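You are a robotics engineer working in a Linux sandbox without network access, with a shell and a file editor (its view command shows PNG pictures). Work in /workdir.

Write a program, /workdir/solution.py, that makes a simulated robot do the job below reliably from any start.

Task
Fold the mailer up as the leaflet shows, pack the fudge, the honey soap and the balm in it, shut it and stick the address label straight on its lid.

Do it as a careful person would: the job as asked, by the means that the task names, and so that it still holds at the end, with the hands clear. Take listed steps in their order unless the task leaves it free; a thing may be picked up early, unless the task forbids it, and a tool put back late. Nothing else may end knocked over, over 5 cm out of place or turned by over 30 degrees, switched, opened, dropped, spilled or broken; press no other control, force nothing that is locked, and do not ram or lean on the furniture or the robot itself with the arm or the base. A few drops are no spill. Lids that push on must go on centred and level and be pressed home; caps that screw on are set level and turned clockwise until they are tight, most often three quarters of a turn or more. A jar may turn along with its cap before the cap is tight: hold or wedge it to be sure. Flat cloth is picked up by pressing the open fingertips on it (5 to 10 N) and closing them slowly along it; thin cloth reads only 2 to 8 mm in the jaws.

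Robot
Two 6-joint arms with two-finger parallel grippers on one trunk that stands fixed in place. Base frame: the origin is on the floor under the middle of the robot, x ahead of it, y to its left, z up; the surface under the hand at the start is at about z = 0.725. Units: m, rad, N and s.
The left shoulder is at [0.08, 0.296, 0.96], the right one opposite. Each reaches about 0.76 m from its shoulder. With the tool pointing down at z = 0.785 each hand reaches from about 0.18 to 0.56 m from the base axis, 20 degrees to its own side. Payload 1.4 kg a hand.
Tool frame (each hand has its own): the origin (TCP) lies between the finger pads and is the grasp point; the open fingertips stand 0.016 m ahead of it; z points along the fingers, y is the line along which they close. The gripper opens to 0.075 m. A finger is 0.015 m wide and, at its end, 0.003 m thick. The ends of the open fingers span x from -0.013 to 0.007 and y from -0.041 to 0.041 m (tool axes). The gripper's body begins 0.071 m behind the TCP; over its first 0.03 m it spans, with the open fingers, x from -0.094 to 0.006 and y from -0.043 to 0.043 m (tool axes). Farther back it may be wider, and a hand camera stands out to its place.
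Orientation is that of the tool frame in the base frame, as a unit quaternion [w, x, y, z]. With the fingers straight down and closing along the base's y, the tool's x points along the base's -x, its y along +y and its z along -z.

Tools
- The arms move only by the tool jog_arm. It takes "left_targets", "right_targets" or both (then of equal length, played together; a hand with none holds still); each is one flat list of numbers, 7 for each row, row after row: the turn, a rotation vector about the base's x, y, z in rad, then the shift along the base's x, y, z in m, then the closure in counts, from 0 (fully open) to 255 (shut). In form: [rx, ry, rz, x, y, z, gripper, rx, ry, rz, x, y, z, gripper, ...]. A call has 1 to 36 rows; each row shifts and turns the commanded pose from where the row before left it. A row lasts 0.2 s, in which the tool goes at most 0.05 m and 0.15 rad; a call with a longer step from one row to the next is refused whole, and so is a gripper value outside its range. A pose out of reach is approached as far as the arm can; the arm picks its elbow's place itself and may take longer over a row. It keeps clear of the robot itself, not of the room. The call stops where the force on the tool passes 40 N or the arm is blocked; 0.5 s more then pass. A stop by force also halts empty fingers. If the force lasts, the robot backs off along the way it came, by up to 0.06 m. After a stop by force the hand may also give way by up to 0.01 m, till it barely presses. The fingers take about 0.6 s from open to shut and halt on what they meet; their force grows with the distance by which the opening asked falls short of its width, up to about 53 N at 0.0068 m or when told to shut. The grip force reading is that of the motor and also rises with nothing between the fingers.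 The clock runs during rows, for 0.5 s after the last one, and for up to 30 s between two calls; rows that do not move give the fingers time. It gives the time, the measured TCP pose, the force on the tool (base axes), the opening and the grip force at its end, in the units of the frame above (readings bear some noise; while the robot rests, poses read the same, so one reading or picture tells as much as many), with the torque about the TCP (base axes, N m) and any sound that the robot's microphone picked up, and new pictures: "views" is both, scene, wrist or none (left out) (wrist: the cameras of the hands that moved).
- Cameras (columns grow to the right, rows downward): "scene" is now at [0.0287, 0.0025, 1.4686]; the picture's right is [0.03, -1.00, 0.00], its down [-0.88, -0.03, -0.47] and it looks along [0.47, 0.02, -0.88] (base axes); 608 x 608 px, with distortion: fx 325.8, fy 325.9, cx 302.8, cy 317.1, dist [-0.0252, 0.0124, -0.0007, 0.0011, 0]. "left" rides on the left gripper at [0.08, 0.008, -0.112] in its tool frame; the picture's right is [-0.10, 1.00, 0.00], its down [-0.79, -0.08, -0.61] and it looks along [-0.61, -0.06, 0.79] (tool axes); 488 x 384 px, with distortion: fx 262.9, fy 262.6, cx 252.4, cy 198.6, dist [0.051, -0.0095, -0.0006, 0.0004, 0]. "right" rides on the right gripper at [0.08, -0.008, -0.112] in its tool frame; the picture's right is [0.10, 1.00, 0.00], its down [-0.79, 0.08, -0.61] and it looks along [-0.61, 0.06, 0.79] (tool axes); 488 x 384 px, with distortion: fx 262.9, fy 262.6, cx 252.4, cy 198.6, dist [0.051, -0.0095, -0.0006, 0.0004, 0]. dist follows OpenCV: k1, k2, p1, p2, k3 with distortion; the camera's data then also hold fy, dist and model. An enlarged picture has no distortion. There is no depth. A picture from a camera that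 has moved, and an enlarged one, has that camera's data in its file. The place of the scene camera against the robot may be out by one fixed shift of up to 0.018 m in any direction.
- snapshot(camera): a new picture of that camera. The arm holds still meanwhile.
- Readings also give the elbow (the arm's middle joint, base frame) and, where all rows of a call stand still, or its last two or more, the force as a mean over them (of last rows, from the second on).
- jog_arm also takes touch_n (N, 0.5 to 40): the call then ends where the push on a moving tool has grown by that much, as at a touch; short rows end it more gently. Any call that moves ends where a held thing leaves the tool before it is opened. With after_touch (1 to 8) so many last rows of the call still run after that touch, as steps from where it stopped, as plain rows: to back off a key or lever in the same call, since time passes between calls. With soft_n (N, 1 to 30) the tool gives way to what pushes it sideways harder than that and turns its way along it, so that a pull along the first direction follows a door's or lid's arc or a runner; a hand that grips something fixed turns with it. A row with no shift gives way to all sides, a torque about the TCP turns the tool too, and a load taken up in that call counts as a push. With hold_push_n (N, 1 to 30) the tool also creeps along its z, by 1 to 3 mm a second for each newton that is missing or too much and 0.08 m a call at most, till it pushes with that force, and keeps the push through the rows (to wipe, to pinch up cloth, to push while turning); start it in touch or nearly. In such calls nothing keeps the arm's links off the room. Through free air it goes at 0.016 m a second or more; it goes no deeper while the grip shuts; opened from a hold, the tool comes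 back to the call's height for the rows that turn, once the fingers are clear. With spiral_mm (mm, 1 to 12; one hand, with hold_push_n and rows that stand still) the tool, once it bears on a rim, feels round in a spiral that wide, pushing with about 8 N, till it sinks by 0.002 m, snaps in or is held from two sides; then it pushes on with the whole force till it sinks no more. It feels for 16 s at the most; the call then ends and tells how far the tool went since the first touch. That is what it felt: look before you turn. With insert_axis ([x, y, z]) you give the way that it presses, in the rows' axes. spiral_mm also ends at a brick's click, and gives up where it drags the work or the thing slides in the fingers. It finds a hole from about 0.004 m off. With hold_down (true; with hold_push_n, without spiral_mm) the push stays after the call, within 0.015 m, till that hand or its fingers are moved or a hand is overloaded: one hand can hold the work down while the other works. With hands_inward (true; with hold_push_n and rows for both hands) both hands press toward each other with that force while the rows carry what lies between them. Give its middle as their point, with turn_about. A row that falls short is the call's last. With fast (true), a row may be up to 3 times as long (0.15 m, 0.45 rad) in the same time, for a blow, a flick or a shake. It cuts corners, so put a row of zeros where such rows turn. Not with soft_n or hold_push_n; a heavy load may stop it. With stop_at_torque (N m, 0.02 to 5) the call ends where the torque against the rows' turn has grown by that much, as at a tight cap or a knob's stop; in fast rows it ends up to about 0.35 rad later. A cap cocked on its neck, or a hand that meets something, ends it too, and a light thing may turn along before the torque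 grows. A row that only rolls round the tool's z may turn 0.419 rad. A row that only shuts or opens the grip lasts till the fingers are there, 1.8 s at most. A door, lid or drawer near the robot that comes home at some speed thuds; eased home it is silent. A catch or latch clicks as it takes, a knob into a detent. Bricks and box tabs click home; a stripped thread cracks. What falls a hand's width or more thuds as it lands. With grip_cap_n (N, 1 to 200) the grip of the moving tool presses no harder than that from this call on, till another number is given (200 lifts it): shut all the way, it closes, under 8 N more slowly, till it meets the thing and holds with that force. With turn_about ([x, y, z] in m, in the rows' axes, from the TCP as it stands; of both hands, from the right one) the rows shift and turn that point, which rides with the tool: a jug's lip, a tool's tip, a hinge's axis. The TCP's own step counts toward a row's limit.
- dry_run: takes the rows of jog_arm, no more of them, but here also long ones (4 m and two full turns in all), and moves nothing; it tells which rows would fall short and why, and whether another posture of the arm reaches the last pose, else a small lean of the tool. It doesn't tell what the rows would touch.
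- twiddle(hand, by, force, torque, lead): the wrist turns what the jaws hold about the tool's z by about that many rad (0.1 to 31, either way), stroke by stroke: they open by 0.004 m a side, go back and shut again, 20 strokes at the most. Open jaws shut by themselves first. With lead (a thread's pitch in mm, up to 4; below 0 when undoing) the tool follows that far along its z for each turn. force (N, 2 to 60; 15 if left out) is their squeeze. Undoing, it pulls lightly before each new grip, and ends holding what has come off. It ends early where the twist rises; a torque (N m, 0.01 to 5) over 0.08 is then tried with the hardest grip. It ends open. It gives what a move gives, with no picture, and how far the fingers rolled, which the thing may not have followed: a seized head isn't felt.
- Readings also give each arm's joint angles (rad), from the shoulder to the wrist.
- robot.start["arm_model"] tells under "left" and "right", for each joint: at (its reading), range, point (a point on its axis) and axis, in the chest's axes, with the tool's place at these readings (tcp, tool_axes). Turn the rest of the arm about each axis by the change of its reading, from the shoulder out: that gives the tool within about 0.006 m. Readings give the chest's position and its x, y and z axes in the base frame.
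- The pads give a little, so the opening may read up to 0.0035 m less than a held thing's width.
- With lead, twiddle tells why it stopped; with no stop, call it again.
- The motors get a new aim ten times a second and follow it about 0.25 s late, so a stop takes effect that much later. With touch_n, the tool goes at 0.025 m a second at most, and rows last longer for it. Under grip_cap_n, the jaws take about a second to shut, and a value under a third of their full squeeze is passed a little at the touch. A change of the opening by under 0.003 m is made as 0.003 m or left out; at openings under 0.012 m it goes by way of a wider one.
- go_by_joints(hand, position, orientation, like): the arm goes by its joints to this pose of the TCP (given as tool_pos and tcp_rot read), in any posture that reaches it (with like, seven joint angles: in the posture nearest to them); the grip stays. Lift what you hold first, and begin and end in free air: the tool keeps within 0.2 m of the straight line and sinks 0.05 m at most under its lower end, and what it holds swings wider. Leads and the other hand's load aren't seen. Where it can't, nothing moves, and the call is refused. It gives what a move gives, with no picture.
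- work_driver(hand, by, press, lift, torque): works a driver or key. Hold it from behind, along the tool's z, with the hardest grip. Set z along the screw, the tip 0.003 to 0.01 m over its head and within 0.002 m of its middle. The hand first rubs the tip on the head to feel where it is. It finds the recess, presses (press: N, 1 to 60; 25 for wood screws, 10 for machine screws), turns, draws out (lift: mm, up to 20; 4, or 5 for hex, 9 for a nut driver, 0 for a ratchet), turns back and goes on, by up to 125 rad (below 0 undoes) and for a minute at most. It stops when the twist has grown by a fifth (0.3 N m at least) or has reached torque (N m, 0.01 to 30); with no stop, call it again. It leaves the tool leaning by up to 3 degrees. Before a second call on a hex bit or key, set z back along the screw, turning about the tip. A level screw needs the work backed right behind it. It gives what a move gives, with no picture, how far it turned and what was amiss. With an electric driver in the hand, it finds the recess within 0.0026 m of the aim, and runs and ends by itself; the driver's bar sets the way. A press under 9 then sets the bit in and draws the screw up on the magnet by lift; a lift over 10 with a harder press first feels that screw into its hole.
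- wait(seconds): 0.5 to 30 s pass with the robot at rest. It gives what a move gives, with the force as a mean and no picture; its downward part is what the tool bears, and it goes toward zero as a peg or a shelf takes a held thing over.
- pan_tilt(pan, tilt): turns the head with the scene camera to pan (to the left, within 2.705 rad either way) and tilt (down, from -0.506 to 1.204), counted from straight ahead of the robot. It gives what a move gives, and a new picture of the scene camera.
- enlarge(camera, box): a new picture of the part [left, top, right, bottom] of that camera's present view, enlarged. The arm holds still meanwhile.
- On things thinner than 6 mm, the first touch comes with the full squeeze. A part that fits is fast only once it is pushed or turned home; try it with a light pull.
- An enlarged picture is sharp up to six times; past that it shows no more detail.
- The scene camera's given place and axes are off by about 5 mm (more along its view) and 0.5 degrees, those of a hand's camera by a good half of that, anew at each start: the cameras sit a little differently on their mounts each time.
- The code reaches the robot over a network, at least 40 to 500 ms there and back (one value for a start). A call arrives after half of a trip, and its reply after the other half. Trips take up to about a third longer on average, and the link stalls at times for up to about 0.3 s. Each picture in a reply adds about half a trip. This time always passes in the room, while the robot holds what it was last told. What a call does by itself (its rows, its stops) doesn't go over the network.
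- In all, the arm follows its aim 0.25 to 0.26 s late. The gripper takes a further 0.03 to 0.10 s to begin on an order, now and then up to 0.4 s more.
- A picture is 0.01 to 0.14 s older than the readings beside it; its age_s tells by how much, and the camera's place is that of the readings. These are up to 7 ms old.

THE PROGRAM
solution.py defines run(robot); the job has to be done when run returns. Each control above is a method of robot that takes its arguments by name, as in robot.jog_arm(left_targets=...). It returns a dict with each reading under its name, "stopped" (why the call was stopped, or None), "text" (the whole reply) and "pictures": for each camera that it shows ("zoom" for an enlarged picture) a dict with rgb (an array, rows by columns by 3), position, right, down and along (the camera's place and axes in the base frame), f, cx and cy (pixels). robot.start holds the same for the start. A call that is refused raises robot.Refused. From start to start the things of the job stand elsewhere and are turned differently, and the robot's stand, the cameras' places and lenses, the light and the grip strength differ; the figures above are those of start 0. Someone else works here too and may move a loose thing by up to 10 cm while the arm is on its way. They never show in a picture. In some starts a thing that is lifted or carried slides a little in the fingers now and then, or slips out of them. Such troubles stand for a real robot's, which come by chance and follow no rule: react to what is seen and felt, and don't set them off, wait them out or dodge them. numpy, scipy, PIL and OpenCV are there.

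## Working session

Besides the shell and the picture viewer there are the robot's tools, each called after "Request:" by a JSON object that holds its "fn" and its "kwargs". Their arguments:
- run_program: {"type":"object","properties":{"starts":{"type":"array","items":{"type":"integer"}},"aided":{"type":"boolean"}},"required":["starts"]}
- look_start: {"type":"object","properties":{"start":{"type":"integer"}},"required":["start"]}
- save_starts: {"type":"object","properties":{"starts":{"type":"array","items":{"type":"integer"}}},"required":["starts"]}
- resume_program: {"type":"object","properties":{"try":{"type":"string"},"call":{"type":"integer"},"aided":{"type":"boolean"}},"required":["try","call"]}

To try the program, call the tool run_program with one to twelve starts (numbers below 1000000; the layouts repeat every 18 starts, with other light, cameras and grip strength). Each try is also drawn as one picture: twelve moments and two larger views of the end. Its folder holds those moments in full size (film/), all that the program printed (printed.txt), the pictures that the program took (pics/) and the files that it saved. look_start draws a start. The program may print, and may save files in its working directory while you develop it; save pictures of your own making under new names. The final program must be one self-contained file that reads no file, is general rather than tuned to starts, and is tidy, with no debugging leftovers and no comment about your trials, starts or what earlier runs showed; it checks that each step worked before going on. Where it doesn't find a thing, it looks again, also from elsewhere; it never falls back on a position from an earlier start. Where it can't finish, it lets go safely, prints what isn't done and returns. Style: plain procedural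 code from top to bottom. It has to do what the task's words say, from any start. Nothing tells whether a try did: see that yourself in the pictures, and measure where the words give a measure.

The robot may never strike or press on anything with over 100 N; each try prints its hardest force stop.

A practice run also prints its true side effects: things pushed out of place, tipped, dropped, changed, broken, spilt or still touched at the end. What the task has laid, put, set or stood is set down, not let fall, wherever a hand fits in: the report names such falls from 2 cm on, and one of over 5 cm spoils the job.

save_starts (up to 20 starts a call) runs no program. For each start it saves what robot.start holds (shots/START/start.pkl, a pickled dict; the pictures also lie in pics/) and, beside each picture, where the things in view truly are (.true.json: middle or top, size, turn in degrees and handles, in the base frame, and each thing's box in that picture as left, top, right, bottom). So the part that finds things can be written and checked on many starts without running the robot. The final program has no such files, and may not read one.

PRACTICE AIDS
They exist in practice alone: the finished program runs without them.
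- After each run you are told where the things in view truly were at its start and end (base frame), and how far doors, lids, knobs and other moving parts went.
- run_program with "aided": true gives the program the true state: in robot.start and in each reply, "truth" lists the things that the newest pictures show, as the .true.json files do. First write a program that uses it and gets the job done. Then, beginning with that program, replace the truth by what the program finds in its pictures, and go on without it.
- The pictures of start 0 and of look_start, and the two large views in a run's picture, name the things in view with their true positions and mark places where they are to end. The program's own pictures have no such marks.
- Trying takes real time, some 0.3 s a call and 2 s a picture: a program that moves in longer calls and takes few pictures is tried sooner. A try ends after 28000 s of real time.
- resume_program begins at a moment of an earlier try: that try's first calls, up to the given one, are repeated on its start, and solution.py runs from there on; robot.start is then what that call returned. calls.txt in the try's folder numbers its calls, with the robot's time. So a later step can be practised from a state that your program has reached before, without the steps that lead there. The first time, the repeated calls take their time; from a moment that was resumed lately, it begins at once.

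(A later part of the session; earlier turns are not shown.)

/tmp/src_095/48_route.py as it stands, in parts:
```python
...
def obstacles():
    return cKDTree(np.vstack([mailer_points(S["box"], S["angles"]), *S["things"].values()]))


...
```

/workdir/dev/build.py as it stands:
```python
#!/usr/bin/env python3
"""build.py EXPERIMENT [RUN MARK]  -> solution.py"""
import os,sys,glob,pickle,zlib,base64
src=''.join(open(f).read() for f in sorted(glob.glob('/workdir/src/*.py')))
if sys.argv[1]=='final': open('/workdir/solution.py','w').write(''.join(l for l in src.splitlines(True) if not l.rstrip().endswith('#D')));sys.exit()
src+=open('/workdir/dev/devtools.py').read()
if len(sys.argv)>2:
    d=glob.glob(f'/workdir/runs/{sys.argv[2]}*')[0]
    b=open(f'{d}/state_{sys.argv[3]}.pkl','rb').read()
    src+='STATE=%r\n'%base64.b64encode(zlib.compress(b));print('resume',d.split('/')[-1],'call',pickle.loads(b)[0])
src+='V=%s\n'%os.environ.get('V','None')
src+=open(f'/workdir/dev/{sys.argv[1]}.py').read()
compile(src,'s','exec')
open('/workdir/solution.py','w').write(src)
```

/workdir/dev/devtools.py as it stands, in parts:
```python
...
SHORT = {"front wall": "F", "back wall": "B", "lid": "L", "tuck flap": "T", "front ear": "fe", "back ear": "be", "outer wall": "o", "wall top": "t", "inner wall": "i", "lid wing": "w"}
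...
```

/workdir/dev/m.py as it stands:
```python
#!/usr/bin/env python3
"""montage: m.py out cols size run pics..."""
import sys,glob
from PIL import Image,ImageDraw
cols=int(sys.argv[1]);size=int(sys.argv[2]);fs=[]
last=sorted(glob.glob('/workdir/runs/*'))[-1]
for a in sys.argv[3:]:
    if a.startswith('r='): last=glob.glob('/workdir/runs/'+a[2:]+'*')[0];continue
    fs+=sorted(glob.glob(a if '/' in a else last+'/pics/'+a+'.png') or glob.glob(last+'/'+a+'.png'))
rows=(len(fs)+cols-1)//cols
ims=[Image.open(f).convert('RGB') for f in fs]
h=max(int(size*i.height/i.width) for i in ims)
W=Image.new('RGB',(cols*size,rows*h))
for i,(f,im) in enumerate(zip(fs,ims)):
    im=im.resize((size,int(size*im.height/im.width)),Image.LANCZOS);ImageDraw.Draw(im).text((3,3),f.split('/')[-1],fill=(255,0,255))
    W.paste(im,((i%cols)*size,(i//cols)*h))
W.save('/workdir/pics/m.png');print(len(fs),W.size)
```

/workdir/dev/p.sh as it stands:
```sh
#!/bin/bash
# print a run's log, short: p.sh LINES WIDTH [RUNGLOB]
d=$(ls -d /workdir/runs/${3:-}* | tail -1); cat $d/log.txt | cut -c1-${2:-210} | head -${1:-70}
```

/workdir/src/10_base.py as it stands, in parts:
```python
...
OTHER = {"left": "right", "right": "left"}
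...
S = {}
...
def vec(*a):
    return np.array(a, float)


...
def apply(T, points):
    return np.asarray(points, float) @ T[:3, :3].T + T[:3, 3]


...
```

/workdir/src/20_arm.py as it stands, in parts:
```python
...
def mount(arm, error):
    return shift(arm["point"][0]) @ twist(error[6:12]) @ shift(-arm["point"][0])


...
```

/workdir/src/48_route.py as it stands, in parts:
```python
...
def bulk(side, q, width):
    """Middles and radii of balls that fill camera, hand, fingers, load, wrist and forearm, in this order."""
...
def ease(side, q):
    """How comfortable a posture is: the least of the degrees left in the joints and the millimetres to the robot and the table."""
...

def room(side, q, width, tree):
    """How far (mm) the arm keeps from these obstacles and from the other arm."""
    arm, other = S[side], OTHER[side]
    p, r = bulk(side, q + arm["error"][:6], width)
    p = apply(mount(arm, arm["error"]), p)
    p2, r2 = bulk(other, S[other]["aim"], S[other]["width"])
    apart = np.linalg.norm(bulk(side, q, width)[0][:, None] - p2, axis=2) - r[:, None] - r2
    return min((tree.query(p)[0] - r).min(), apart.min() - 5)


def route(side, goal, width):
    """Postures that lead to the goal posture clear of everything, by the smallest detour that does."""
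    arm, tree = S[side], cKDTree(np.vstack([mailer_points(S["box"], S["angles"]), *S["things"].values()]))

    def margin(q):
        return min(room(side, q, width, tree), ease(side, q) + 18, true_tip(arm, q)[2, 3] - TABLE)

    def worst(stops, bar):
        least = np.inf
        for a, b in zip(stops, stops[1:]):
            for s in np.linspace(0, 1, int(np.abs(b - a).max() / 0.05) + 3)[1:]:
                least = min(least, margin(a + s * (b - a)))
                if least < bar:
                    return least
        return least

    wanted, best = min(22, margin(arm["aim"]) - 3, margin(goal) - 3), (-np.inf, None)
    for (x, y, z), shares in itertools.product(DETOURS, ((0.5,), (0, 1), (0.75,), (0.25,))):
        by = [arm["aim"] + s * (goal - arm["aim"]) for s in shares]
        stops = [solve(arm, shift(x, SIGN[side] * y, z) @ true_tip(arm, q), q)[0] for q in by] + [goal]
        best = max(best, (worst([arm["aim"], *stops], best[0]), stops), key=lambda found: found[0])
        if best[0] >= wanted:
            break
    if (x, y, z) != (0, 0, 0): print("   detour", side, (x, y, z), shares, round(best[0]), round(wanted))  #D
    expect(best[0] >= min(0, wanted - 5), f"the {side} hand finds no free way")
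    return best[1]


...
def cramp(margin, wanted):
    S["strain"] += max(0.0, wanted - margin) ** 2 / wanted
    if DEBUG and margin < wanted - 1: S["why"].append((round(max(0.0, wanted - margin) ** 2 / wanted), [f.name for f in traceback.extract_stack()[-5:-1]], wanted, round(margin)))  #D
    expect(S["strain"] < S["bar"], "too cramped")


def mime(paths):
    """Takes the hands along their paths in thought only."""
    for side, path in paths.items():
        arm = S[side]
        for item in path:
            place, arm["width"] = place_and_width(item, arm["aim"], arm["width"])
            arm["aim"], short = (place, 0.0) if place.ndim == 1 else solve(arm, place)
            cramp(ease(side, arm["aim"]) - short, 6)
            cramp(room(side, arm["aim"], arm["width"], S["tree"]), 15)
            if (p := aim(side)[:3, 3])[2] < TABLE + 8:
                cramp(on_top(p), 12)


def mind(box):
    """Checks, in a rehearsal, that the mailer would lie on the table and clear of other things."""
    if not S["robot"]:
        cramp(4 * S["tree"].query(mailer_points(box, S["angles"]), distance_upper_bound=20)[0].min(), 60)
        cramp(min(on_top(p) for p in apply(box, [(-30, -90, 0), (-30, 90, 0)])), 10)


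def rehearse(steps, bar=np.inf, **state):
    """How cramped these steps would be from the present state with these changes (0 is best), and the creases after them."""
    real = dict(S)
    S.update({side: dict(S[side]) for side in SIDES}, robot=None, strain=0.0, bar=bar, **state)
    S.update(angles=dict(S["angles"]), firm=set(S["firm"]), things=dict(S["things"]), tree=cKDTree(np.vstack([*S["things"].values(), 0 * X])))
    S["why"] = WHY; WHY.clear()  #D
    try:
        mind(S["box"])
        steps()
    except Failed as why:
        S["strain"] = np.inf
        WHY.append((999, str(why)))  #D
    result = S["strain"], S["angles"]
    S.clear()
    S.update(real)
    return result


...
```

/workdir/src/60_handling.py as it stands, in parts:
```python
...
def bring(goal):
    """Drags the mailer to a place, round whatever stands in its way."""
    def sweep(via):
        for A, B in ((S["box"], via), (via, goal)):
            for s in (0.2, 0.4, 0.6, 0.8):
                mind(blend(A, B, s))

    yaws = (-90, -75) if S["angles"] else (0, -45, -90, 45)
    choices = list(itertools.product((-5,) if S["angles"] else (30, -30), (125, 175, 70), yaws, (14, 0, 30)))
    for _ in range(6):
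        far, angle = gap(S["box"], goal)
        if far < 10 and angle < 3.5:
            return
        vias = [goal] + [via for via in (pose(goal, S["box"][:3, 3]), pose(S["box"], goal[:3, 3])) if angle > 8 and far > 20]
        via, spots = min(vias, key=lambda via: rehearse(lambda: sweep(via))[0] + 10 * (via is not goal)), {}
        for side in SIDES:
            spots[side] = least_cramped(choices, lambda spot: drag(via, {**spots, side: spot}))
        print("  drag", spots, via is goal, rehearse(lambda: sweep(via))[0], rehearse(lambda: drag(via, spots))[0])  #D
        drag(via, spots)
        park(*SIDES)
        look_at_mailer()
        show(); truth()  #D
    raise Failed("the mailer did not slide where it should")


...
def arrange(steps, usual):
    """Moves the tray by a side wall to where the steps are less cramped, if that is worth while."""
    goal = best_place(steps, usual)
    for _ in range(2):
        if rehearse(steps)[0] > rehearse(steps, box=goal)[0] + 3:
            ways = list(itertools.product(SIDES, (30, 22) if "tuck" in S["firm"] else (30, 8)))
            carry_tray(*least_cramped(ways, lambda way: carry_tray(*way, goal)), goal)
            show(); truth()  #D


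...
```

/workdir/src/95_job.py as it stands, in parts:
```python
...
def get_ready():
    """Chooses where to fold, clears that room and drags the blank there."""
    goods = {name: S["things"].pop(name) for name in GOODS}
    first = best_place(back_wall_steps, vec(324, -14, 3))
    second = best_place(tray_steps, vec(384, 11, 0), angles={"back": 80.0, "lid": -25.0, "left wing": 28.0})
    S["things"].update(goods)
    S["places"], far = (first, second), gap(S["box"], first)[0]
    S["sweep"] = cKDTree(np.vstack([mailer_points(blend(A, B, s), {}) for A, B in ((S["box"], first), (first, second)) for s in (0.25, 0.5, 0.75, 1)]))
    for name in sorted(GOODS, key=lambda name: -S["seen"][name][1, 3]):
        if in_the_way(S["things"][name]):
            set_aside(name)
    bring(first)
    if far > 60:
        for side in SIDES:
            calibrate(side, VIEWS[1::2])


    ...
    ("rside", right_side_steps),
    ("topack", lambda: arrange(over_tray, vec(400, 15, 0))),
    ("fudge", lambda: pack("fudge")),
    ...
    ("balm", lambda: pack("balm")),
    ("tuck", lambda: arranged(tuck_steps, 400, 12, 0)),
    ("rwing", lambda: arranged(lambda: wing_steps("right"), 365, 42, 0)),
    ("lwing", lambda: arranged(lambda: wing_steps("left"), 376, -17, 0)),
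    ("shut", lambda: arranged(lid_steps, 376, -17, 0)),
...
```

Request:
{"fn": "run_program", "kwargs": {"starts": [0], "aided": true}}

```text
start 0: the program ran to its end; ended at 167 s after 98 calls; force stops 0; side effects: none; picture: runs/096_start0/film.png
truly, at the start (base frame, m): mailer middle [0.406, -0.031, 0.726], turned -90.0 degrees; fudge middle [0.55, 0.192, 0.734], turned 158.0 degrees; mailer inside top [0.41, -0.031, 0.728], turned -90.0 degrees; honey soap middle [0.38, 0.367, 0.734], turned -55.0 degrees; balm middle [0.502, 0.295, 0.734], turned 175.0 degrees; address label middle [0.464, -0.336, 0.8], turned -123.0 degrees; mailer left inner wall middle [0.405, 0.164, 0.726], turned to 0.0 degrees (shut 90.0, open 0.0); mailer left wall top middle [0.405, 0.129, 0.726], turned to 0.0 degrees (shut 90.0, open 0.0); mailer left outer wall middle [0.406, 0.094, 0.726], turned to -0.0 degrees (shut 90.0, open 0.0); label feeder middle [0.498, -0.358, 0.762], turned -123.0 degrees; mailer left front ear middle [0.319, 0.084, 0.726], turned to -0.0 degrees (shut 90.0, open 0.0); mailer left back ear middle [0.492, 0.085, 0.726], turned to 0.0 degrees (shut 90.0, open 0.0); mailer left lid wing middle [0.58, 0.075, 0.726], turned to 0.0 degrees (shut 90.0, open 0.0); mailer front wall middle [0.318, -0.031, 0.726], turned to 0.0 degrees (shut 90.0, open 0.0); mailer right inner wall middle [0.406, -0.225, 0.726], turned to 0.0 degrees (shut 90.0, open 0.0); mailer back wall middle [0.494, -0.03, 0.726], turned to -0.0 degrees (shut 90.0, open 0.0)
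truly, at the end (base frame, m): mailer middle [0.343, -0.016, 0.726], turned -86.0 degrees; fudge middle [0.545, 0.39, 0.734], turned -180.0 degrees; mailer inside top [0.347, -0.016, 0.728], turned -86.0 degrees; honey soap middle [0.38, 0.367, 0.734], turned -55.0 degrees; balm middle [0.502, 0.295, 0.734], turned 175.0 degrees; address label middle [0.464, -0.336, 0.8], turned -123.0 degrees; label feeder middle [0.498, -0.358, 0.762], turned -123.0 degrees; mailer right inner wall middle [0.356, -0.21, 0.727], turned to -0.0 degrees (shut 90.0, open 0.0); mailer left inner wall middle [0.33, 0.178, 0.727], turned to -0.0 degrees (shut 90.0, open 0.0); mailer right wall top middle [0.354, -0.175, 0.727], turned to 0.2 degrees (shut 90.0, open 0.0); mailer left wall top middle [0.332, 0.144, 0.727], turned to 0.3 degrees (shut 90.0, open 0.0); mailer right front ear middle [0.264, -0.136, 0.727], turned to 0.0 degrees (shut 90.0, open 0.0); mailer right outer wall middle [0.352, -0.141, 0.727], turned to 0.0 degrees (shut 90.0, open 0.0)
truly, parts that move: mailer left inner wall turns from 90 (shut) to 0 (open) degrees: 0 at the start, 0 to 0 on the way, -0 at the end; mailer left wall top turns from 90 (shut) to 0 (open) degrees: 0 at the start, 0 to 0.3 on the way, 0.3 at the end; mailer left outer wall turns from 90 (shut) to 0 (open) degrees: -0 at the start, -0 to -0 on the way, -0 at the end; mailer left front ear turns from 90 (shut) to 0 (open) degrees: -0 at the start, -0 to -0 on the way, 0 at the end; mailer left back ear turns from 90 (shut) to 0 (open) degrees: 0 at the start, 0 to 0.1 on the way, 0 at the end; mailer left lid wing turns from 90 (shut) to 0 (open) degrees: 0 at the start, 0 to 0 on the way, 0 at the end; mailer front wall turns from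 90 (shut) to 0 (open) degrees: 0 at the start, 0 to 0 on the way, 0 at the end; mailer right inner wall turns from 90 (shut) to 0 (open) degrees: 0 at the start, 0 to 0 on the way, -0 at the end
ALL DONE
```

```bash
cd /workdir; dev/p.sh 70 330
```

```text
   found fudge [571.1 189.6] 158 0.97
   found soap [401.  364.4] 124 0.72
   found balm [523.4 293.4] 0 0.92
   found label [ 484.  -337.8] -34 0.92
left 10 [2.5 2.4 2.  1.7 1.4 2.3 0.9 2.7 3.  1.8] [ 0.1  0.9 -0.2  3.4 -1.  -2.1  0.3 -1.  -0. ] [35.8  0.8 -2.9] [ 3.8 -3.5 -2.9]
right 10 [2.1 1.7 1.9 1.6 0.9 2.4 1.4 2.1 1.8 1.8] [-0.6  0.3  0.5  0.7 -1.4  0.8 -0.6 -0.7 -0.1] [25.  -2.6 -1.1] [-0.3  1.2 -1.8]
cpu 4.4 MARK calibrate call 53 t 73.3
  place back_wall_steps [354.4 -14.9   3. ] 0.1 30 []
  place tray_steps [406.4  -1.9   0. ] 452.4 43 [(55, ['raise_front_wall', 'lead', 'move', 'mime'], 15, -14), (50, ['raise_front_wall', 'lead', 'move', 'mime'], 15, -12), (49, ['raise_front_wall', 'lead', 'move', 'mime'], 15, -12), (49, ['raise_front_wall', 'go', 'move', 'mime'], 15, -12)]
   hover fudge 0.82 [1.9 2.1 1.1] 1 pitch 20 comfort 15
   detour left (0, 0, 60) (0.5,) 42 22
   aside fudge (570, 390) 0
  drag {'left': (30, 125, 0, 14), 'right': (30, 125, 0, 14)} True 50.40044905063943 50.40044905063943
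   look 0.0042 False
  SEEN  [364.  -17.2] 3.7 
T 76  box[343, -16, 726],-86,0
left 15 [2.8 2.3 2.1 1.4 1.6 2.1 0.8 3.1 3.  1.7 1.7 0.7 1.8 2.3 2.5] [ 0.1  0.9 -0.2  3.5 -1.  -2.2  0.3 -1.1 -0. ] [35.8  0.7 -3.4] [ 3.9 -3.2 -2.7]
right 15 [2.1 2.1 2.1 1.7 0.5 2.7 1.5 2.  2.1 1.9 1.6 1.5 1.9 1.5 1.4] [-0.6  0.3  0.5  0.7 -1.3  0.8 -0.5 -0.8 -0.1] [25.5 -2.3 -0.9] [-0.5  1.  -1.7]
cpu 12.1 MARK ready call 98 t 166.5
```

```bash
cd /workdir && cat > dev/ed.py <<'E'
"""tiny edit helper: from ed import rep"""
import glob
def rep(a, b, count=1):
    hits=[p for p in glob.glob('/workdir/src/*.py')+['/workdir/dev/devtools.py'] if a in open(p).read()]
    assert len(hits)==1, (hits, a)
    s=open(hits[0]).read()
    assert count==0 or s.count(a)==count, (s.count(a), a)
    open(hits[0],'w').write(s.replace(a,b))
def cut(a, b, new):
    """replace from a up to (not including) b"""
    hits=[p for p in glob.glob('/workdir/src/*.py')+['/workdir/dev/devtools.py'] if a in open(p).read()]
    assert len(hits)==1, (hits, a)
    s=open(hits[0]).read(); i=s.index(a); j=s.index(b,i+1) if b else len(s)
    open(hits[0],'w').write(s[:i]+new+s[j:])
E
cd dev && python - <<'E'
from ed import *
cut('def room(side, q, width, tree):','def route(','''def room(side, q, width, tree):
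    """How far (mm) the arm keeps from these obstacles."""
    arm = S[side]
    p, r = bulk(side, q + arm["error"][:6], width)
    return (tree.query(apply(mount(arm, arm["error"]), p))[0] - r).min()


def apart(side, q, width):
    """How far (mm) the arm keeps from the other one."""
    other = OTHER[side]
    (p, r), (p2, r2) = bulk(side, q, width), bulk(other, S[other]["aim"], S[other]["width"])
    return (np.linalg.norm(p[:, None] - p2, axis=2) - r[:, None] - r2).min()


''')
rep('min(room(side, q, width, tree), ease(side, q) + 18,','min(room(side, q, width, tree), apart(side, q, width) - 5, ease(side, q) + 18,')
rep('''            cramp(room(side, arm["aim"], arm["width"], S["tree"]), 15)
''','''            cramp(room(side, arm["aim"], arm["width"], S["tree"]), 15)
            cramp(apart(side, arm["aim"], arm["width"]) + S["closeness"], 15)
''')
rep('''robot=None, strain=0.0, bar=bar, **state)''','''robot=None, strain=0.0, bar=bar, closeness=25 * bool(state), **state)''')
rep('''        mind(S["box"])
        steps()''','''        if state:
            mind(S["box"])
        steps()''')
rep('if rehearse(steps)[0] > rehearse(steps, box=goal)[0] + 3:','if rehearse(steps, box=S["box"])[0] > rehearse(steps, box=goal)[0] + 3:')
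rep('if far < 10 and angle < 3.5:','if far < 8 and angle < 3:')
rep('vec(324, -14, 3)','vec(315, -14, 3)');rep('vec(384, 11, 0)','vec(375, 11, 0)')
rep('vec(400, 15, 0)','vec(392, 15, 0)');rep('400, 12, 0','392, 12, 0');rep('365, 42, 0','356, 42, 0');rep('376, -17, 0','368, -18, 0',2)
E
cd .. && python dev/build.py a
```

```text
(no output)
```

Request:
{"fn": "run_program", "kwargs": {"starts": [0,5], "aided": true}}

```text
start 0: the program ran to its end; ended at 669 s after 389 calls; force stops 0; side effects: none; picture: runs/097_start0/film.png
truly, at the start (base frame, m): mailer middle [0.406, -0.031, 0.726], turned -90.0 degrees; fudge middle [0.55, 0.192, 0.734], turned 158.0 degrees; mailer inside top [0.41, -0.031, 0.728], turned -90.0 degrees; honey soap middle [0.38, 0.367, 0.734], turned -55.0 degrees; balm middle [0.502, 0.295, 0.734], turned 175.0 degrees; address label middle [0.464, -0.336, 0.8], turned -123.0 degrees; mailer left inner wall middle [0.405, 0.164, 0.726], turned to 0.0 degrees (shut 90.0, open 0.0); mailer left wall top middle [0.405, 0.129, 0.726], turned to 0.0 degrees (shut 90.0, open 0.0); mailer left outer wall middle [0.406, 0.094, 0.726], turned to -0.0 degrees (shut 90.0, open 0.0); label feeder middle [0.498, -0.358, 0.762], turned -123.0 degrees; mailer left front ear middle [0.319, 0.084, 0.726], turned to -0.0 degrees (shut 90.0, open 0.0); mailer left back ear middle [0.492, 0.085, 0.726], turned to 0.0 degrees (shut 90.0, open 0.0); mailer left lid wing middle [0.58, 0.075, 0.726], turned to 0.0 degrees (shut 90.0, open 0.0); mailer front wall middle [0.318, -0.031, 0.726], turned to 0.0 degrees (shut 90.0, open 0.0); mailer right inner wall middle [0.406, -0.225, 0.726], turned to 0.0 degrees (shut 90.0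, open 0.0); mailer back wall middle [0.494, -0.03, 0.726], turned to -0.0 degrees (shut 90.0, open 0.0)
truly, at the end (base frame, m): mailer middle [0.403, 0.004, 0.726], turned -87.0 degrees; fudge middle [0.546, 0.42, 0.734], turned 150.0 degrees; mailer inside top [0.407, 0.004, 0.728], turned -87.0 degrees; honey soap middle [0.38, 0.367, 0.734], turned -55.0 degrees; balm middle [0.486, 0.33, 0.734], turned 176.0 degrees; address label middle [0.464, -0.336, 0.8], turned -123.0 degrees; label feeder middle [0.498, -0.358, 0.762], turned -123.0 degrees; mailer left lid wing middle [0.469, 0.111, 0.844], turned to 25.6 degrees (shut 90.0, open 0.0)
truly, parts that move: mailer left inner wall turns from 90 (shut) to 0 (open) degrees: 0 at the start, 0 to 114.9 on the way, 92.1 at the end; mailer left wall top turns from 90 (shut) to 0 (open) degrees: 0 at the start, 0 to 89.8 on the way, 87.6 at the end; mailer left outer wall turns from 90 (shut) to 0 (open) degrees: -0 at the start, -0 to 90.5 on the way, 89.5 at the end; mailer left front ear turns from 90 (shut) to 0 (open) degrees: -0 at the start, -13.8 to 149.8 on the way, 89.5 at the end; mailer left back ear turns from 90 (shut) to 0 (open) degrees: 0 at the start, -27.9 to 150.7 on the way, 89.5 at the end; mailer left lid wing turns from 90 (shut) to 0 (open) degrees: 0 at the start, 0 to 78.2 on the way, 25.6 at the end; mailer front wall turns from 90 (shut) to 0 (open) degrees: 0 at the start, 0 to 141.6 on the way, 89.3 at the end; mailer right inner wall turns from 90 (shut) to 0 (open) degrees: 0 at the start, 0 to 98.2 on the way, 86.4 at the end
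FAILED rside the right tabs did not click home

start 5: the program ran to its end; ended at 757 s after 450 calls; force stops 0; side effects: gift flap is still touched; gift left side is still touched; gift left inner is still touched; gift front is still touched; picture: runs/097_start5/film.png
truly, at the start (base frame, m): mailer middle [0.306, -0.028, 0.726], turned -120.0 degrees; fudge middle [0.445, 0.267, 0.734], turned 16.0 degrees; mailer inside top [0.309, -0.03, 0.728], turned -120.0 degrees; honey soap middle [0.288, 0.272, 0.734], turned 141.0 degrees; balm middle [0.5, 0.152, 0.734], turned 79.0 degrees; address label middle [0.359, -0.339, 0.8], turned -110.0 degrees; mailer back wall middle [0.382, -0.072, 0.726], turned to -0.0 degrees (shut 90.0, open 0.0); mailer right back ear middle [0.323, -0.171, 0.726], turned to 0.0 degrees (shut 90.0, open 0.0); mailer right outer wall middle [0.243, -0.137, 0.726], turned to -0.0 degrees (shut 90.0, open 0.0); mailer front wall middle [0.23, 0.016, 0.726], turned to 0.0 degrees (shut 90.0, open 0.0); mailer lid middle [0.457, -0.116, 0.726], turned to -0.0 degrees (shut 90.0, open 0.0); mailer right wall top middle [0.226, -0.167, 0.726], turned to 0.0 degrees (shut 90.0, open 0.0); mailer left back ear middle [0.438, 0.028, 0.726], turned to 0.0 degrees (shut 90.0, open 0.0); mailer right front ear middle [0.173, -0.084, 0.726], turned to -0.0 degrees (shut 90.0, open 0.0); mailer right lid wing middle [0.404, -0.207, 0.726], turned to 0.0 degrees (shut 90.0, open 0.0); mailer left outer wall middle [0.368, 0.08, 0.726], turned to -0.0 degrees (shut 90.0, open 0.0)
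truly, at the end (base frame, m): mailer middle [0.413, 0.017, 0.726], turned -87.0 degrees; fudge middle [0.413, -0.036, 0.737], turned 4.0 degrees; mailer inside top [0.417, 0.017, 0.728], turned -87.0 degrees; honey soap middle [0.411, 0.018, 0.737], turned -177.0 degrees; balm middle [0.41, 0.073, 0.737], turned -7.0 degrees; address label middle [0.359, -0.339, 0.8], turned -110.0 degrees; mailer left front ear middle [0.377, 0.105, 0.757], turned to 89.6 degrees (shut 90.0, open 0.0); mailer left wall top middle [0.409, 0.106, 0.79], turned to 88.8 degrees (shut 90.0, open 0.0); mailer left inner wall middle [0.409, 0.103, 0.759], turned to 91.6 degrees (shut 90.0, open 0.0); mailer left outer wall middle [0.409, 0.11, 0.758], turned to 89.9 degrees (shut 90.0, open 0.0); mailer tuck flap middle [0.523, 0.022, 0.912], turned to 36.2 degrees (shut 90.0, open 0.0); mailer front wall middle [0.356, 0.014, 0.758], turned to 89.2 degrees (shut 90.0, open 0.0); mailer lid middle [0.498, 0.021, 0.837], turned to -28.7 degrees (shut 90.0, open 0.0); mailer right lid wing middle [0.503, -0.084, 0.837], turned to 0.2 degrees (shut 90.0, open 0.0); mailer left lid wing middle [0.485, 0.123, 0.842], turned to 25.8 degrees (shut 90.0, open 0.0); mailer back wall middle [0.47, 0.02, 0.758], turned to 88.7 degrees (shut 90.0, open 0.0)
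truly, parts that move: mailer back wall turns from 90 (shut) to 0 (open) degrees: -0 at the start, -0.1 to 147 on the way, 88.7 at the end; mailer right back ear turns from 90 (shut) to 0 (open) degrees: 0 at the start, -12.3 to 149.2 on the way, 89.5 at the end; mailer right outer wall turns from 90 (shut) to 0 (open) degrees: -0 at the start, -0 to 90.5 on the way, 89.6 at the end; mailer front wall turns from 90 (shut) to 0 (open) degrees: 0 at the start, 0 to 140 on the way, 89.2 at the end; mailer lid turns from 90 (shut) to 0 (open) degrees: -0 at the start, -46.4 to 7.6 on the way, -28.7 at the end; mailer right wall top turns from 90 (shut) to 0 (open) degrees: 0 at the start, 0 to 99.3 on the way, 90.8 at the end; mailer left back ear turns from 90 (shut) to 0 (open) degrees: 0 at the start, -27.9 to 153.2 on the way, 89.6 at the end; mailer right front ear turns from 90 (shut) to 0 (open) degrees: -0 at the start, -10.5 to 147.7 on the way, 89.5 at the end
[ WARN:0@472.826] global loadsave.cpp:1063 imwrite_ Unsupported depth image for selected encoder is fallbacked to CV_8U.
FAILED tuck the right hand does not hold the tuck flap (it is 5.0 mm open)
```

```bash
cd /workdir; cat > dev/g.sh <<'E'
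#!/bin/bash
# g.sh RUN [PATTERN] : digest of logs
for d in $(ls -d /workdir/runs/$1*); do echo "== $(basename $d)"; grep -E "${2:-FAILED|MARK|place|stop|SHORT|Error}" $d/log.txt | cut -c1-${3:-200}; grep -A12 Traceback $d/printed.txt | tail -6 | cut -c1-200; done
E
chmod +x dev/g.sh; dev/g.sh 097 "" 260
```

```text
== 097_start0
cpu 4.1 MARK calibrate call 53 t 72.4
  place back_wall_steps [344.9 -14.9   3. ] 0.1 30 []
  place tray_steps [404.9  22.1   0. ] 0.4 38 []
cpu 8.1 MARK ready call 125 t 203.1
cpu 2.3 MARK back call 183 t 319.7
cpu 0.6 MARK second call 197 t 348.5
cpu 1.6 MARK front call 231 t 408.1
cpu 1.1 MARK rears call 265 t 471.2
   [stop] 319 stopped in row 2 (left hand): the held thing left the tool; the commanded pose is now the measured one
   [SHORT] 323 right row 3 (row 3: the arm would meet the other arm; short by 0.025 m and 0.0 rad)
cpu 2.9 MARK lside call 342 t 597.8
   [stop] 369 stopped in row 13 (right hand): the held thing left the tool; the commanded pose is now the measured one
FAILED rside the right tabs did not click home
== 097_start5
cpu 4.1 MARK calibrate call 53 t 71.6
  place back_wall_steps [325.2  -9.3   3. ] 0.5 49 []
  place tray_steps [401.2  27.7   0. ] 0.6 57 []
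cpu 10.3 MARK ready call 111 t 178.4
cpu 1.8 MARK back call 163 t 277.6
cpu 1.2 MARK second call 191 t 331.9
cpu 1.1 MARK front call 227 t 392.4
cpu 1.1 MARK rears call 262 t 455.0
   [stop] 314 stopped in row 2 (left hand): the held thing left the tool; the commanded pose is now the measured one
   [SHORT] 318 right row 3 (row 3: the arm would meet the other arm; short by 0.006 m and 0.0 rad)
cpu 2.8 MARK lside call 338 t 579.2
   [stop] 366 stopped in row 4 (right hand): the held thing left the tool; the commanded pose is now the measured one
cpu 2.4 MARK rside call 383 t 646.4
  place over_tray [410.2  19.7   0. ] 0.0 30 []
cpu 0.1 MARK topack call 383 t 646.4
cpu 1.6 MARK fudge call 402 t 675.8
cpu 1.0 MARK soap call 421 t 703.5
cpu 1.9 MARK balm call 440 t 733.4
  place tuck_steps [410.2  16.7   0. ] 0.0 30 []
FAILED tuck the right hand does not hold the tuck flap (it is 5.0 mm open)
```

```bash
cd /workdir && sed -n '/MARK rears/,$p' runs/097_start0/log.txt | sed -n '/MARK lside/,$p' | cut -c1-230; echo; grep -n "look\|found\|aside\|hover\|drag\|SEEN\|^T" runs/097_start0/log.txt | head -60 | cut -c1-170
```

```text
cpu 2.9 MARK lside call 342 t 597.8
   look 0.007 False
   wall L [-21.5  94.3  33.1] aim[-24.1  97.7  28.4] F[ 1.  -0.4 12.1] w8.9 T 348  box[401, 2, 726],-90,0 B=88 F=88 Lbe=90 Lfe=90 Li=92 Lw=26 Lo=90 Lt=88 L=-24 Rfe=85
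  SEEN  [422.4  -2.5] 1.6 lw=24 b=90 l=-28 f=88 rfe=88 rbe=98
   tilted L [-21.8 107.   32.4] aim[-21.5 107.7  29.7] F[-1.4  1.6  4.7] w8.9 T 349  box[402, 10, 764],-89,24 B=88 F=88 Lbe=90 Lfe=90 Li=92 Lw=26 Lo=90 Lt=88 L=-24 Rfe=85
   under R [ -16.6 -179.9  112.3] aim[ -15.  -179.   114.7] F[-3.1  2.1  0.3] w0.0 T 351  box[402, 10, 765],-89,24 F=88 Lbe=90 Lfe=90 Li=92 Lw=26 Lo=90 Lt=88 Ro=7 Rt=1
   lowered R [ -16.1 -160.1   88.7] aim[ -15.  -157.6   93.2] F[-1.2 -1.4  0.8] w0.0 L [-22.4  94.4  33.2] aim[-24.7  98.5  27.3] F[-2.2  1.1 12.2] w8.9 T 355  box[400, 0, 729],-90,1 F=88 Lbe=90 Lfe=90 Li=92 Lo=90 Lt=89 Rfe=85 Ri=
   look 0.0083 False
   raised R [ -13.  -130.8  110. ] aim[ -13.1 -130.4  113. ] F[ 2.2 -1.9 -2.5] w0.0 L [-23.1  90.8  33.2] aim[-25.4  94.9  27.3] F[-1.1  0.2 12.9] w8.9 T 358  box[400, 1, 729],-90,1 F=88 Lbe=90 Lfe=90 Li=92 Lo=90 Lt=89 Rfe=87 Ri=4
  SEEN  [421.7   0.7] 0.8 lw=24 b=88 l=-26 f=91 rfe=88 rbe=92 ro=67 rt=7 ri=5
   (88, 20, 16) R [-12.3 -83.6  78.2] aim[-10.7 -82.9  76.8] F[-0.4 -4.6  3.3] w74.1 T 359  box[400, 1, 728],-90,1 Lbe=90 Lfe=90 Li=92 Lo=90 Lt=89 Rbe=90 Rfe=90 Ri=13 Ro=90 Rt=15
   (91, 42, 20) R [  4.6 -70.7  66.1] aim[  6.9 -70.9  66.3] F[2.7 0.6 0.4] w70.1 T 360  box[403, 4, 726],-88,0 Lbe=90 Lfe=90 Li=92 Lo=90 Lt=89 Rbe=90 Rfe=90 Ri=11 Ro=90 Rt=51
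   (91, 55, 38) R [ 17.4 -67.9  51.7] aim[ 20.2 -68.5  52.9] F[1.6 1.4 0. ] w62.1 T 361  box[403, 5, 726],-88,0 Lbe=90 Lfe=90 Li=92 Lo=90 Lt=89 Rbe=90 Rfe=90 Ri=10 Ro=90 Rt=82
   (91, 68, 50) R [ 30.2 -69.6  41.1] aim[ 30.4 -70.5  40.4] F[-1.8 -0.4  1.5] w53.0 T 362  box[404, 5, 726],-88,0 Lbe=90 Lfe=90 Li=92 Lo=90 Lt=89 Rbe=90 Rfe=90 Ri=15 Ro=90 Rt=99
   (91, 78, 66) R [ 35.2 -73.4  31.6] aim[ 33.1 -77.3  27.6] F[-0.9 -0.5  3.6] w37.2 T 363  box[404, 6, 726],-88,0 Lbe=90 Lfe=90 Li=92 Lo=90 Lt=89 Rbe=90 Rfe=90 Ri=41 Ro=90 Rt=99
   (91, 77, 86) R [ 37.1 -80.2  27.2] aim[ 30.9 -87.   19.2] F[-6.2 -3.1 10.4] w25.1 T 364  box[404, 6, 726],-88,0 Lbe=90 Lfe=90 Li=92 Lo=90 Lt=89 Rbe=90 Rfe=90 Ri=60 Ro=90 Rt=99
   (90, 72, 102) R [ 36.4 -82.1  26.8] aim[ 24.8 -94.6  14.1] F[-2.4 -1.8 11.9] w18.1 T 365  box[405, 6, 726],-87,0 Lbe=90 Lfe=90 Li=92 Lo=90 Lt=89 Rbe=91 Rfe=91 Ri=92 Ro=90 Rt=76
   [stop] 369 stopped in row 13 (right hand): the held thing left the tool; the commanded pose is now the measured one
   [note] 369 heard: click, click
   look 0.0181 False
   ('squeezed', 10) R [ 27.9 -89.9  22. ] aim[ 26.6 -91.8  20.6] F[-0.5 -0.6  2.2] w11.2 T 374  box[407, 7, 727],-90,0 B=89 F=89 Li=92 L=-24 Rbe=90 Rfe=90 Ri=98 Ro=90 Rt=82
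   1 R [ 27.7 -86.3  20.8] aim[ 26.  -88.   18.2] F[-1.2 -1.8  4.4] w10.3 T 376  box[406, 10, 727],-89,0 B=89 F=89 Li=92 L=-24 Rbe=90 Rfe=90 Ri=98 Ro=90 Rt=82
   2 R [ 27.9 -86.2  20.3] aim[ 23.6 -89.1  13.9] F[-2.2 -1.3 10.9] w10.3 T 377  box[406, 10, 727],-89,0 B=89 F=89 Li=92 L=-24 Rbe=90 Rfe=90 Ri=98 Ro=90 Rt=82
   3 R [ 29.  -87.   19.5] aim[ 21.2 -90.3   9.5] F[-4.4 -3.9 14.6] w10.4 T 378  box[407, 10, 726],-89,0 B=89 F=89 Li=92 L=-24 Rbe=90 Rfe=90 Ri=95 Ro=90 Rt=86
   4 R [ 29.4 -86.8  18.4] aim[ 18.7 -91.4   5.2] F[-4.6 -3.7 18.9] w10.4 T 379  box[407, 10, 726],-89,0 B=89 F=89 Li=92 L=-24 Rbe=90 Rfe=90 Ri=87 Ro=90 Rt=93
   5 R [ 30.4 -87.2  17.5] aim[ 16.2 -92.6   1. ] F[-8.3 -4.3 26.2] w11.0 T 380  box[407, 11, 726],-89,0 B=89 F=89 Li=92 L=-24 Rbe=90 Rfe=90 Ri=86 Ro=90 Rt=94
   6 R [ 31.1 -87.3  16.2] aim[ 13.7 -93.7  -3.3] F[-8.8 -3.5 31. ] w11.2 T 381  box[408, 11, 726],-88,0 B=89 F=89 Li=92 L=-24 Rbe=90 Rfe=90 Ri=86 Ro=90 Rt=94
   detour right (0, 0, 60) (0, 1) 19 18
   look 0.0075 False
  SEEN  [423.8   2.4] 3.0 lw=29 b=89 l=-24 f=92 rfe=88 rbe=92 ro=90 rt=90 ri=90
T 387  box[403, 4, 726],-87,0 Lw=26
clicks 0
FAILED rside the right tabs did not click home
T 388  box[403, 4, 726],-87,0 Lw=26

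1:   found fudge [571.1 189.6] 158 0.97
2:   found soap [401.2 364.8] 124 0.71
3:   found balm [523.4 293.4] 0 0.92
4:   found label [ 484.  -337.8] -34 0.92
10:   hover balm 0.87 [1.4 3.2 2.4] 0 pitch 20 comfort 15
11:   aside balm (510, 330) 0
12:   hover fudge 0.84 [0.3 3.5 1.7] 0 pitch 20 comfort 15
14:   aside fudge (570, 420) -30
15:  drag {'left': (30, 125, 0, 14), 'right': (30, 125, 0, 14)} True 0.0 0.0
16:   look 0.0034 False
17:  SEEN  [355.5 -16.3] 2.9 
18:T 88  box[335, -15, 727],-87,0
19:  drag {'left': (30, 125, 0, 14), 'right': (30, 125, 0, 14)} True 0.0 0.0
20:   look 0.0026 False
21:  SEEN  [347.3 -15. ] 2.3 
22:T 103  box[326, -14, 727],-88,0
28:   look 0.0021 False
29:  SEEN  [347.3 -14.9] 2.3 lw=28
32:   look 0.0028 False
33:  SEEN  [347.4 -14.7] 2.3 lw=46
34:   look 0.0028 False
35:  SEEN  [347.4 -14.6] 2.3 lw=46
36:T 149  box[327, -13, 727],-88,0
44:   look 0.0037 False
45:  SEEN  [347.3 -15.6] 2.5 lw=26 b=35
46:T 165  box[326, -14, 726],-87,0 B=37 Lw=26
57:   look 0.0051 False
58:  SEEN  [347.1 -15.7] 2.7 lw=30 b=81 l=-25
59:T 183  box[326, -14, 726],-87,0 Lw=26 Rbe=-13
61:  drag {'left': (-5, 125, -90, 14), 'right': (-5, 125, -90, 14)} True 0.0 0.0
62:   look 0.0068 False
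63:  SEEN  [400.5  18.4] 0.8 lw=28 b=77 l=-26
64:T 197  box[380, 20, 727],-89,0 Lw=26
67:   look 0.0046 False
69:  SEEN  [405.1  17.6] 1.5 lw=29 b=69 l=-28 f=25
82:   look 0.0059 False
83:  SEEN  [410.8  16.9] 2.2 lw=28 b=70 l=-27 f=81
84:T 231  box[390, 18, 726],-88,0 Lw=26
86:   look 0.0051 False
88:  SEEN  [413.6  15.7] 2.4 lw=28 b=71 l=-27 f=91
91:   look 0.0057 False
93:   look 0.0052 False
95:  SEEN  [416.2  16.1] 2.3 lw=29 b=65 l=-26 f=92 rfe=88 rbe=92
102:   look 0.0076 False
104:  SEEN  [416.5  11.6] 2.5 lw=27 b=81 l=-27 f=92 rfe=88 rbe=94 lfe=88 lbe=90 lo=69 lt=5 li=6
114:   look 0.014 False
125:   look 0.0065 False
126:  SEEN  [421.9   1.9] 0.5 lw=24 b=89 l=-27 f=88 rfe=88 rbe=97 lfe=88 lbe=90 lo=88 lt=89 li=90
127:T 342  box[400, 6, 726],-90,0 Lw=26 Rt=1
130:   look 0.007 False
132:  SEEN  [422.4  -2.5] 1.6 lw=24 b=90 l=-28 f=88 rfe=88 rbe=98
136:   look 0.0083 False
138:  SEEN  [421.7   0.7] 0.8 lw=24 b=88 l=-26 f=91 rfe=88 rbe=92 ro=67 rt=7 ri=5
148:   look 0.0181 False
157:   look 0.0075 False
158:  SEEN  [423.8   2.4] 3.0 lw=29 b=89 l=-24 f=92 rfe=88 rbe=92 ro=90 rt=90 ri=90
159:T 387  box[403, 4, 726],-87,0 Lw=26
162:T 388  box[403, 4, 726],-87,0 Lw=26
```

```bash
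cd /workdir && sed -n '/MARK rside/,$p' runs/097_start5/log.txt | cut -c1-200; grep "drag\|aside\|hover" runs/097_start5/log.txt | cut -c1-150; python dev/m.py 3 480 fudge_held soap_held balm_held fudge soap balm
```

```text
cpu 2.4 MARK rside call 383 t 646.4
  place over_tray [410.2  19.7   0. ] 0.0 30 []
cpu 0.1 MARK topack call 383 t 646.4
   found fudge [475.7 327.5] 1 0.86
   hover fudge 0.84 [4.  3.6 0. ] 1 pitch 30 comfort 15
   detour left (-70, 70, 60) (0, 1) 22 22
   in hand fudge 0.66 [-1.4  0.1  0.7]
     tip [ -3.6 -43.2 108.7]   G held fudge [ -6.5 -42.8 112.5] 0 t11 honey soap [-93.3 308.4   9.5] 58 t0 balm [146.8 392.1   9.5] 78 t0
   down L [  1.4 -45.2  17. ] aim[  3.  -46.6  17.1] F[-1.8  1.   1.4] w47.9 T 397  box[412, 19, 726],-88,0 B=89 F=89 Lfe=90 Li=90 L=-23 Rbe=90 Rfe=90 Ri=88 Ro=90 Rt=91
   detour left (0, 0, 60) (0.25,) 25 22
   look 0.0 False
   G fudge fudge [ -2.7 -47.9  12.5] 0 t0 honey soap [-93.3 308.4   9.5] 58 t0 balm [146.8 392.1   9.5] 78 t0
cpu 1.6 MARK fudge call 402 t 675.8
   found soap [328.  324.1] 60 0.77
   hover soap 0.67 [5.6 2.1 1.7] 0 pitch 30 comfort 15
   detour left (0, 0, 60) (0, 1) 25 22
   in hand soap 0.58 [ 1.5 -0.1 -0.5]
     tip [ -1.6   9.8 109.7]   G held fudge [ -2.7 -47.9  12.5] 0 t0 honey soap [ -3.7   9.1 112.5] 1 t12 balm [146.8 392.1   9.5] 78 t0
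   down L [-0.1  2.1 17. ] aim[-0.2  2.1 17. ] F[-2.7  3.2  0.3] w44.9 T 416  box[412, 19, 726],-88,0 B=89 F=89 Lbe=90 Lfe=90 Li=90 Lo=90 Lt=89 Ri=88 Ro=90 Rt=91
   detour left (0, 0, 60) (0.5,) 23 22
   look 0.0 False
   G soap fudge [ -2.8 -52.9  12.5] 2 t0 honey soap [-2.   1.1 12.5] 1 t0 balm [146.8 392.1   9.5] 78 t0
cpu 1.0 MARK soap call 421 t 703.5
   found balm [566.  417.6] 0 0.75
   hover balm 0.88 [2.9 4.  2.7] 0 pitch 12 comfort 15
   detour left (-70, 0, 60) (0, 1) 22 22
   in hand balm 0.53 [ 7.5  1.9 -4. ]
     tip [ -1.5  55.  105.9]   G held fudge [ -2.8 -52.9  12.5] 2 t0 honey soap [-2.   1.1 12.5] 1 t0 balm [ -3.1  55.1 108.5] -9 t4
   down L [ 0.9 57.  12.2] aim[ 0.  56.1 11.7] F[-2.8  1.6  0.8] w47.5 T 435  box[412, 19, 726],-88,0 B=89 F=89 Lbe=90 Lfe=90 Li=90 Lw=26 Lo=90 Lt=89 L=-23 Ri=88
   detour left (-70, 0, 0) (0, 1) 25 22
   look 0.0 False
   G balm fudge [ -2.8 -52.9  12.5] 2 t0 honey soap [-2.   1.1 12.5] 0 t0 balm [-1.  56.1 12.5] -9 t0
cpu 1.9 MARK balm call 440 t 733.4
  place tuck_steps [410.2  16.7   0. ] 0.0 30 []
   look 0.0 False
   wall L [-35.1  91.8  40.6] aim[-45.4  95.6  34. ] F[ 0.1 -1.1 12. ] w9.0 T 445  box[412, 17, 726],-87,0 B=89 F=89 Lbe=90 Lfe=90 Li=92 Lw=26 Lo=90 Lt=89 L=-23 Rfe=90
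  SEEN  [433.4  17.4] 2.9 lw=28 l=-23
   around R [112.5 -35.8 194.7] aim[112.7 -35.  194. ] F[-2.2 -1.7  0.3] w60.5 T 447  box[412, 17, 726],-87,0 F=89 Lbe=90 Lfe=90 Li=92 Lw=26 Lo=90 Lt=89 L=-23 T=-1
FAILED tuck the right hand does not hold the tuck flap (it is 5.0 mm open)
T 449  box[413, 17, 726],-87,0 F=89 Lbe=90 Lfe=90 Li=92 Lw=26 Lo=90 Lt=89 L=-29 T=36
   hover soap 0.75 [-0.3  4.3 -2.9] 2 pitch 0 comfort 15
   aside soap (330, 330) 60
   hover fudge 0.89 [4.3 2.4 0.1] 0 pitch 20 comfort 15
   aside fudge (480, 330) 0
   hover balm 0.89 [4. 3. 0.] 0 pitch 20 comfort 15
   aside balm (570, 420) 0
  drag {'left': (30, 125, 0, 14), 'right': (30, 125, 0, 0)} True 0.6251114310694318 0.0
  drag {'left': (30, 125, 0, 14), 'right': (30, 125, 0, 14)} True 0.0 0.0
  drag {'left': (-5, 125, -90, 14), 'right': (-5, 125, -90, 14)} True 0.0 0.0
  drag {'left': (-5, 125, -90, 14), 'right': (-5, 125, -90, 14)} True 0.0 0.0
   hover fudge 0.84 [4.  3.6 0. ] 1 pitch 30 comfort 15
   hover soap 0.67 [5.6 2.1 1.7] 0 pitch 30 comfort 15
   hover balm 0.88 [2.9 4.  2.7] 0 pitch 12 comfort 15
6 (1440, 960)
```

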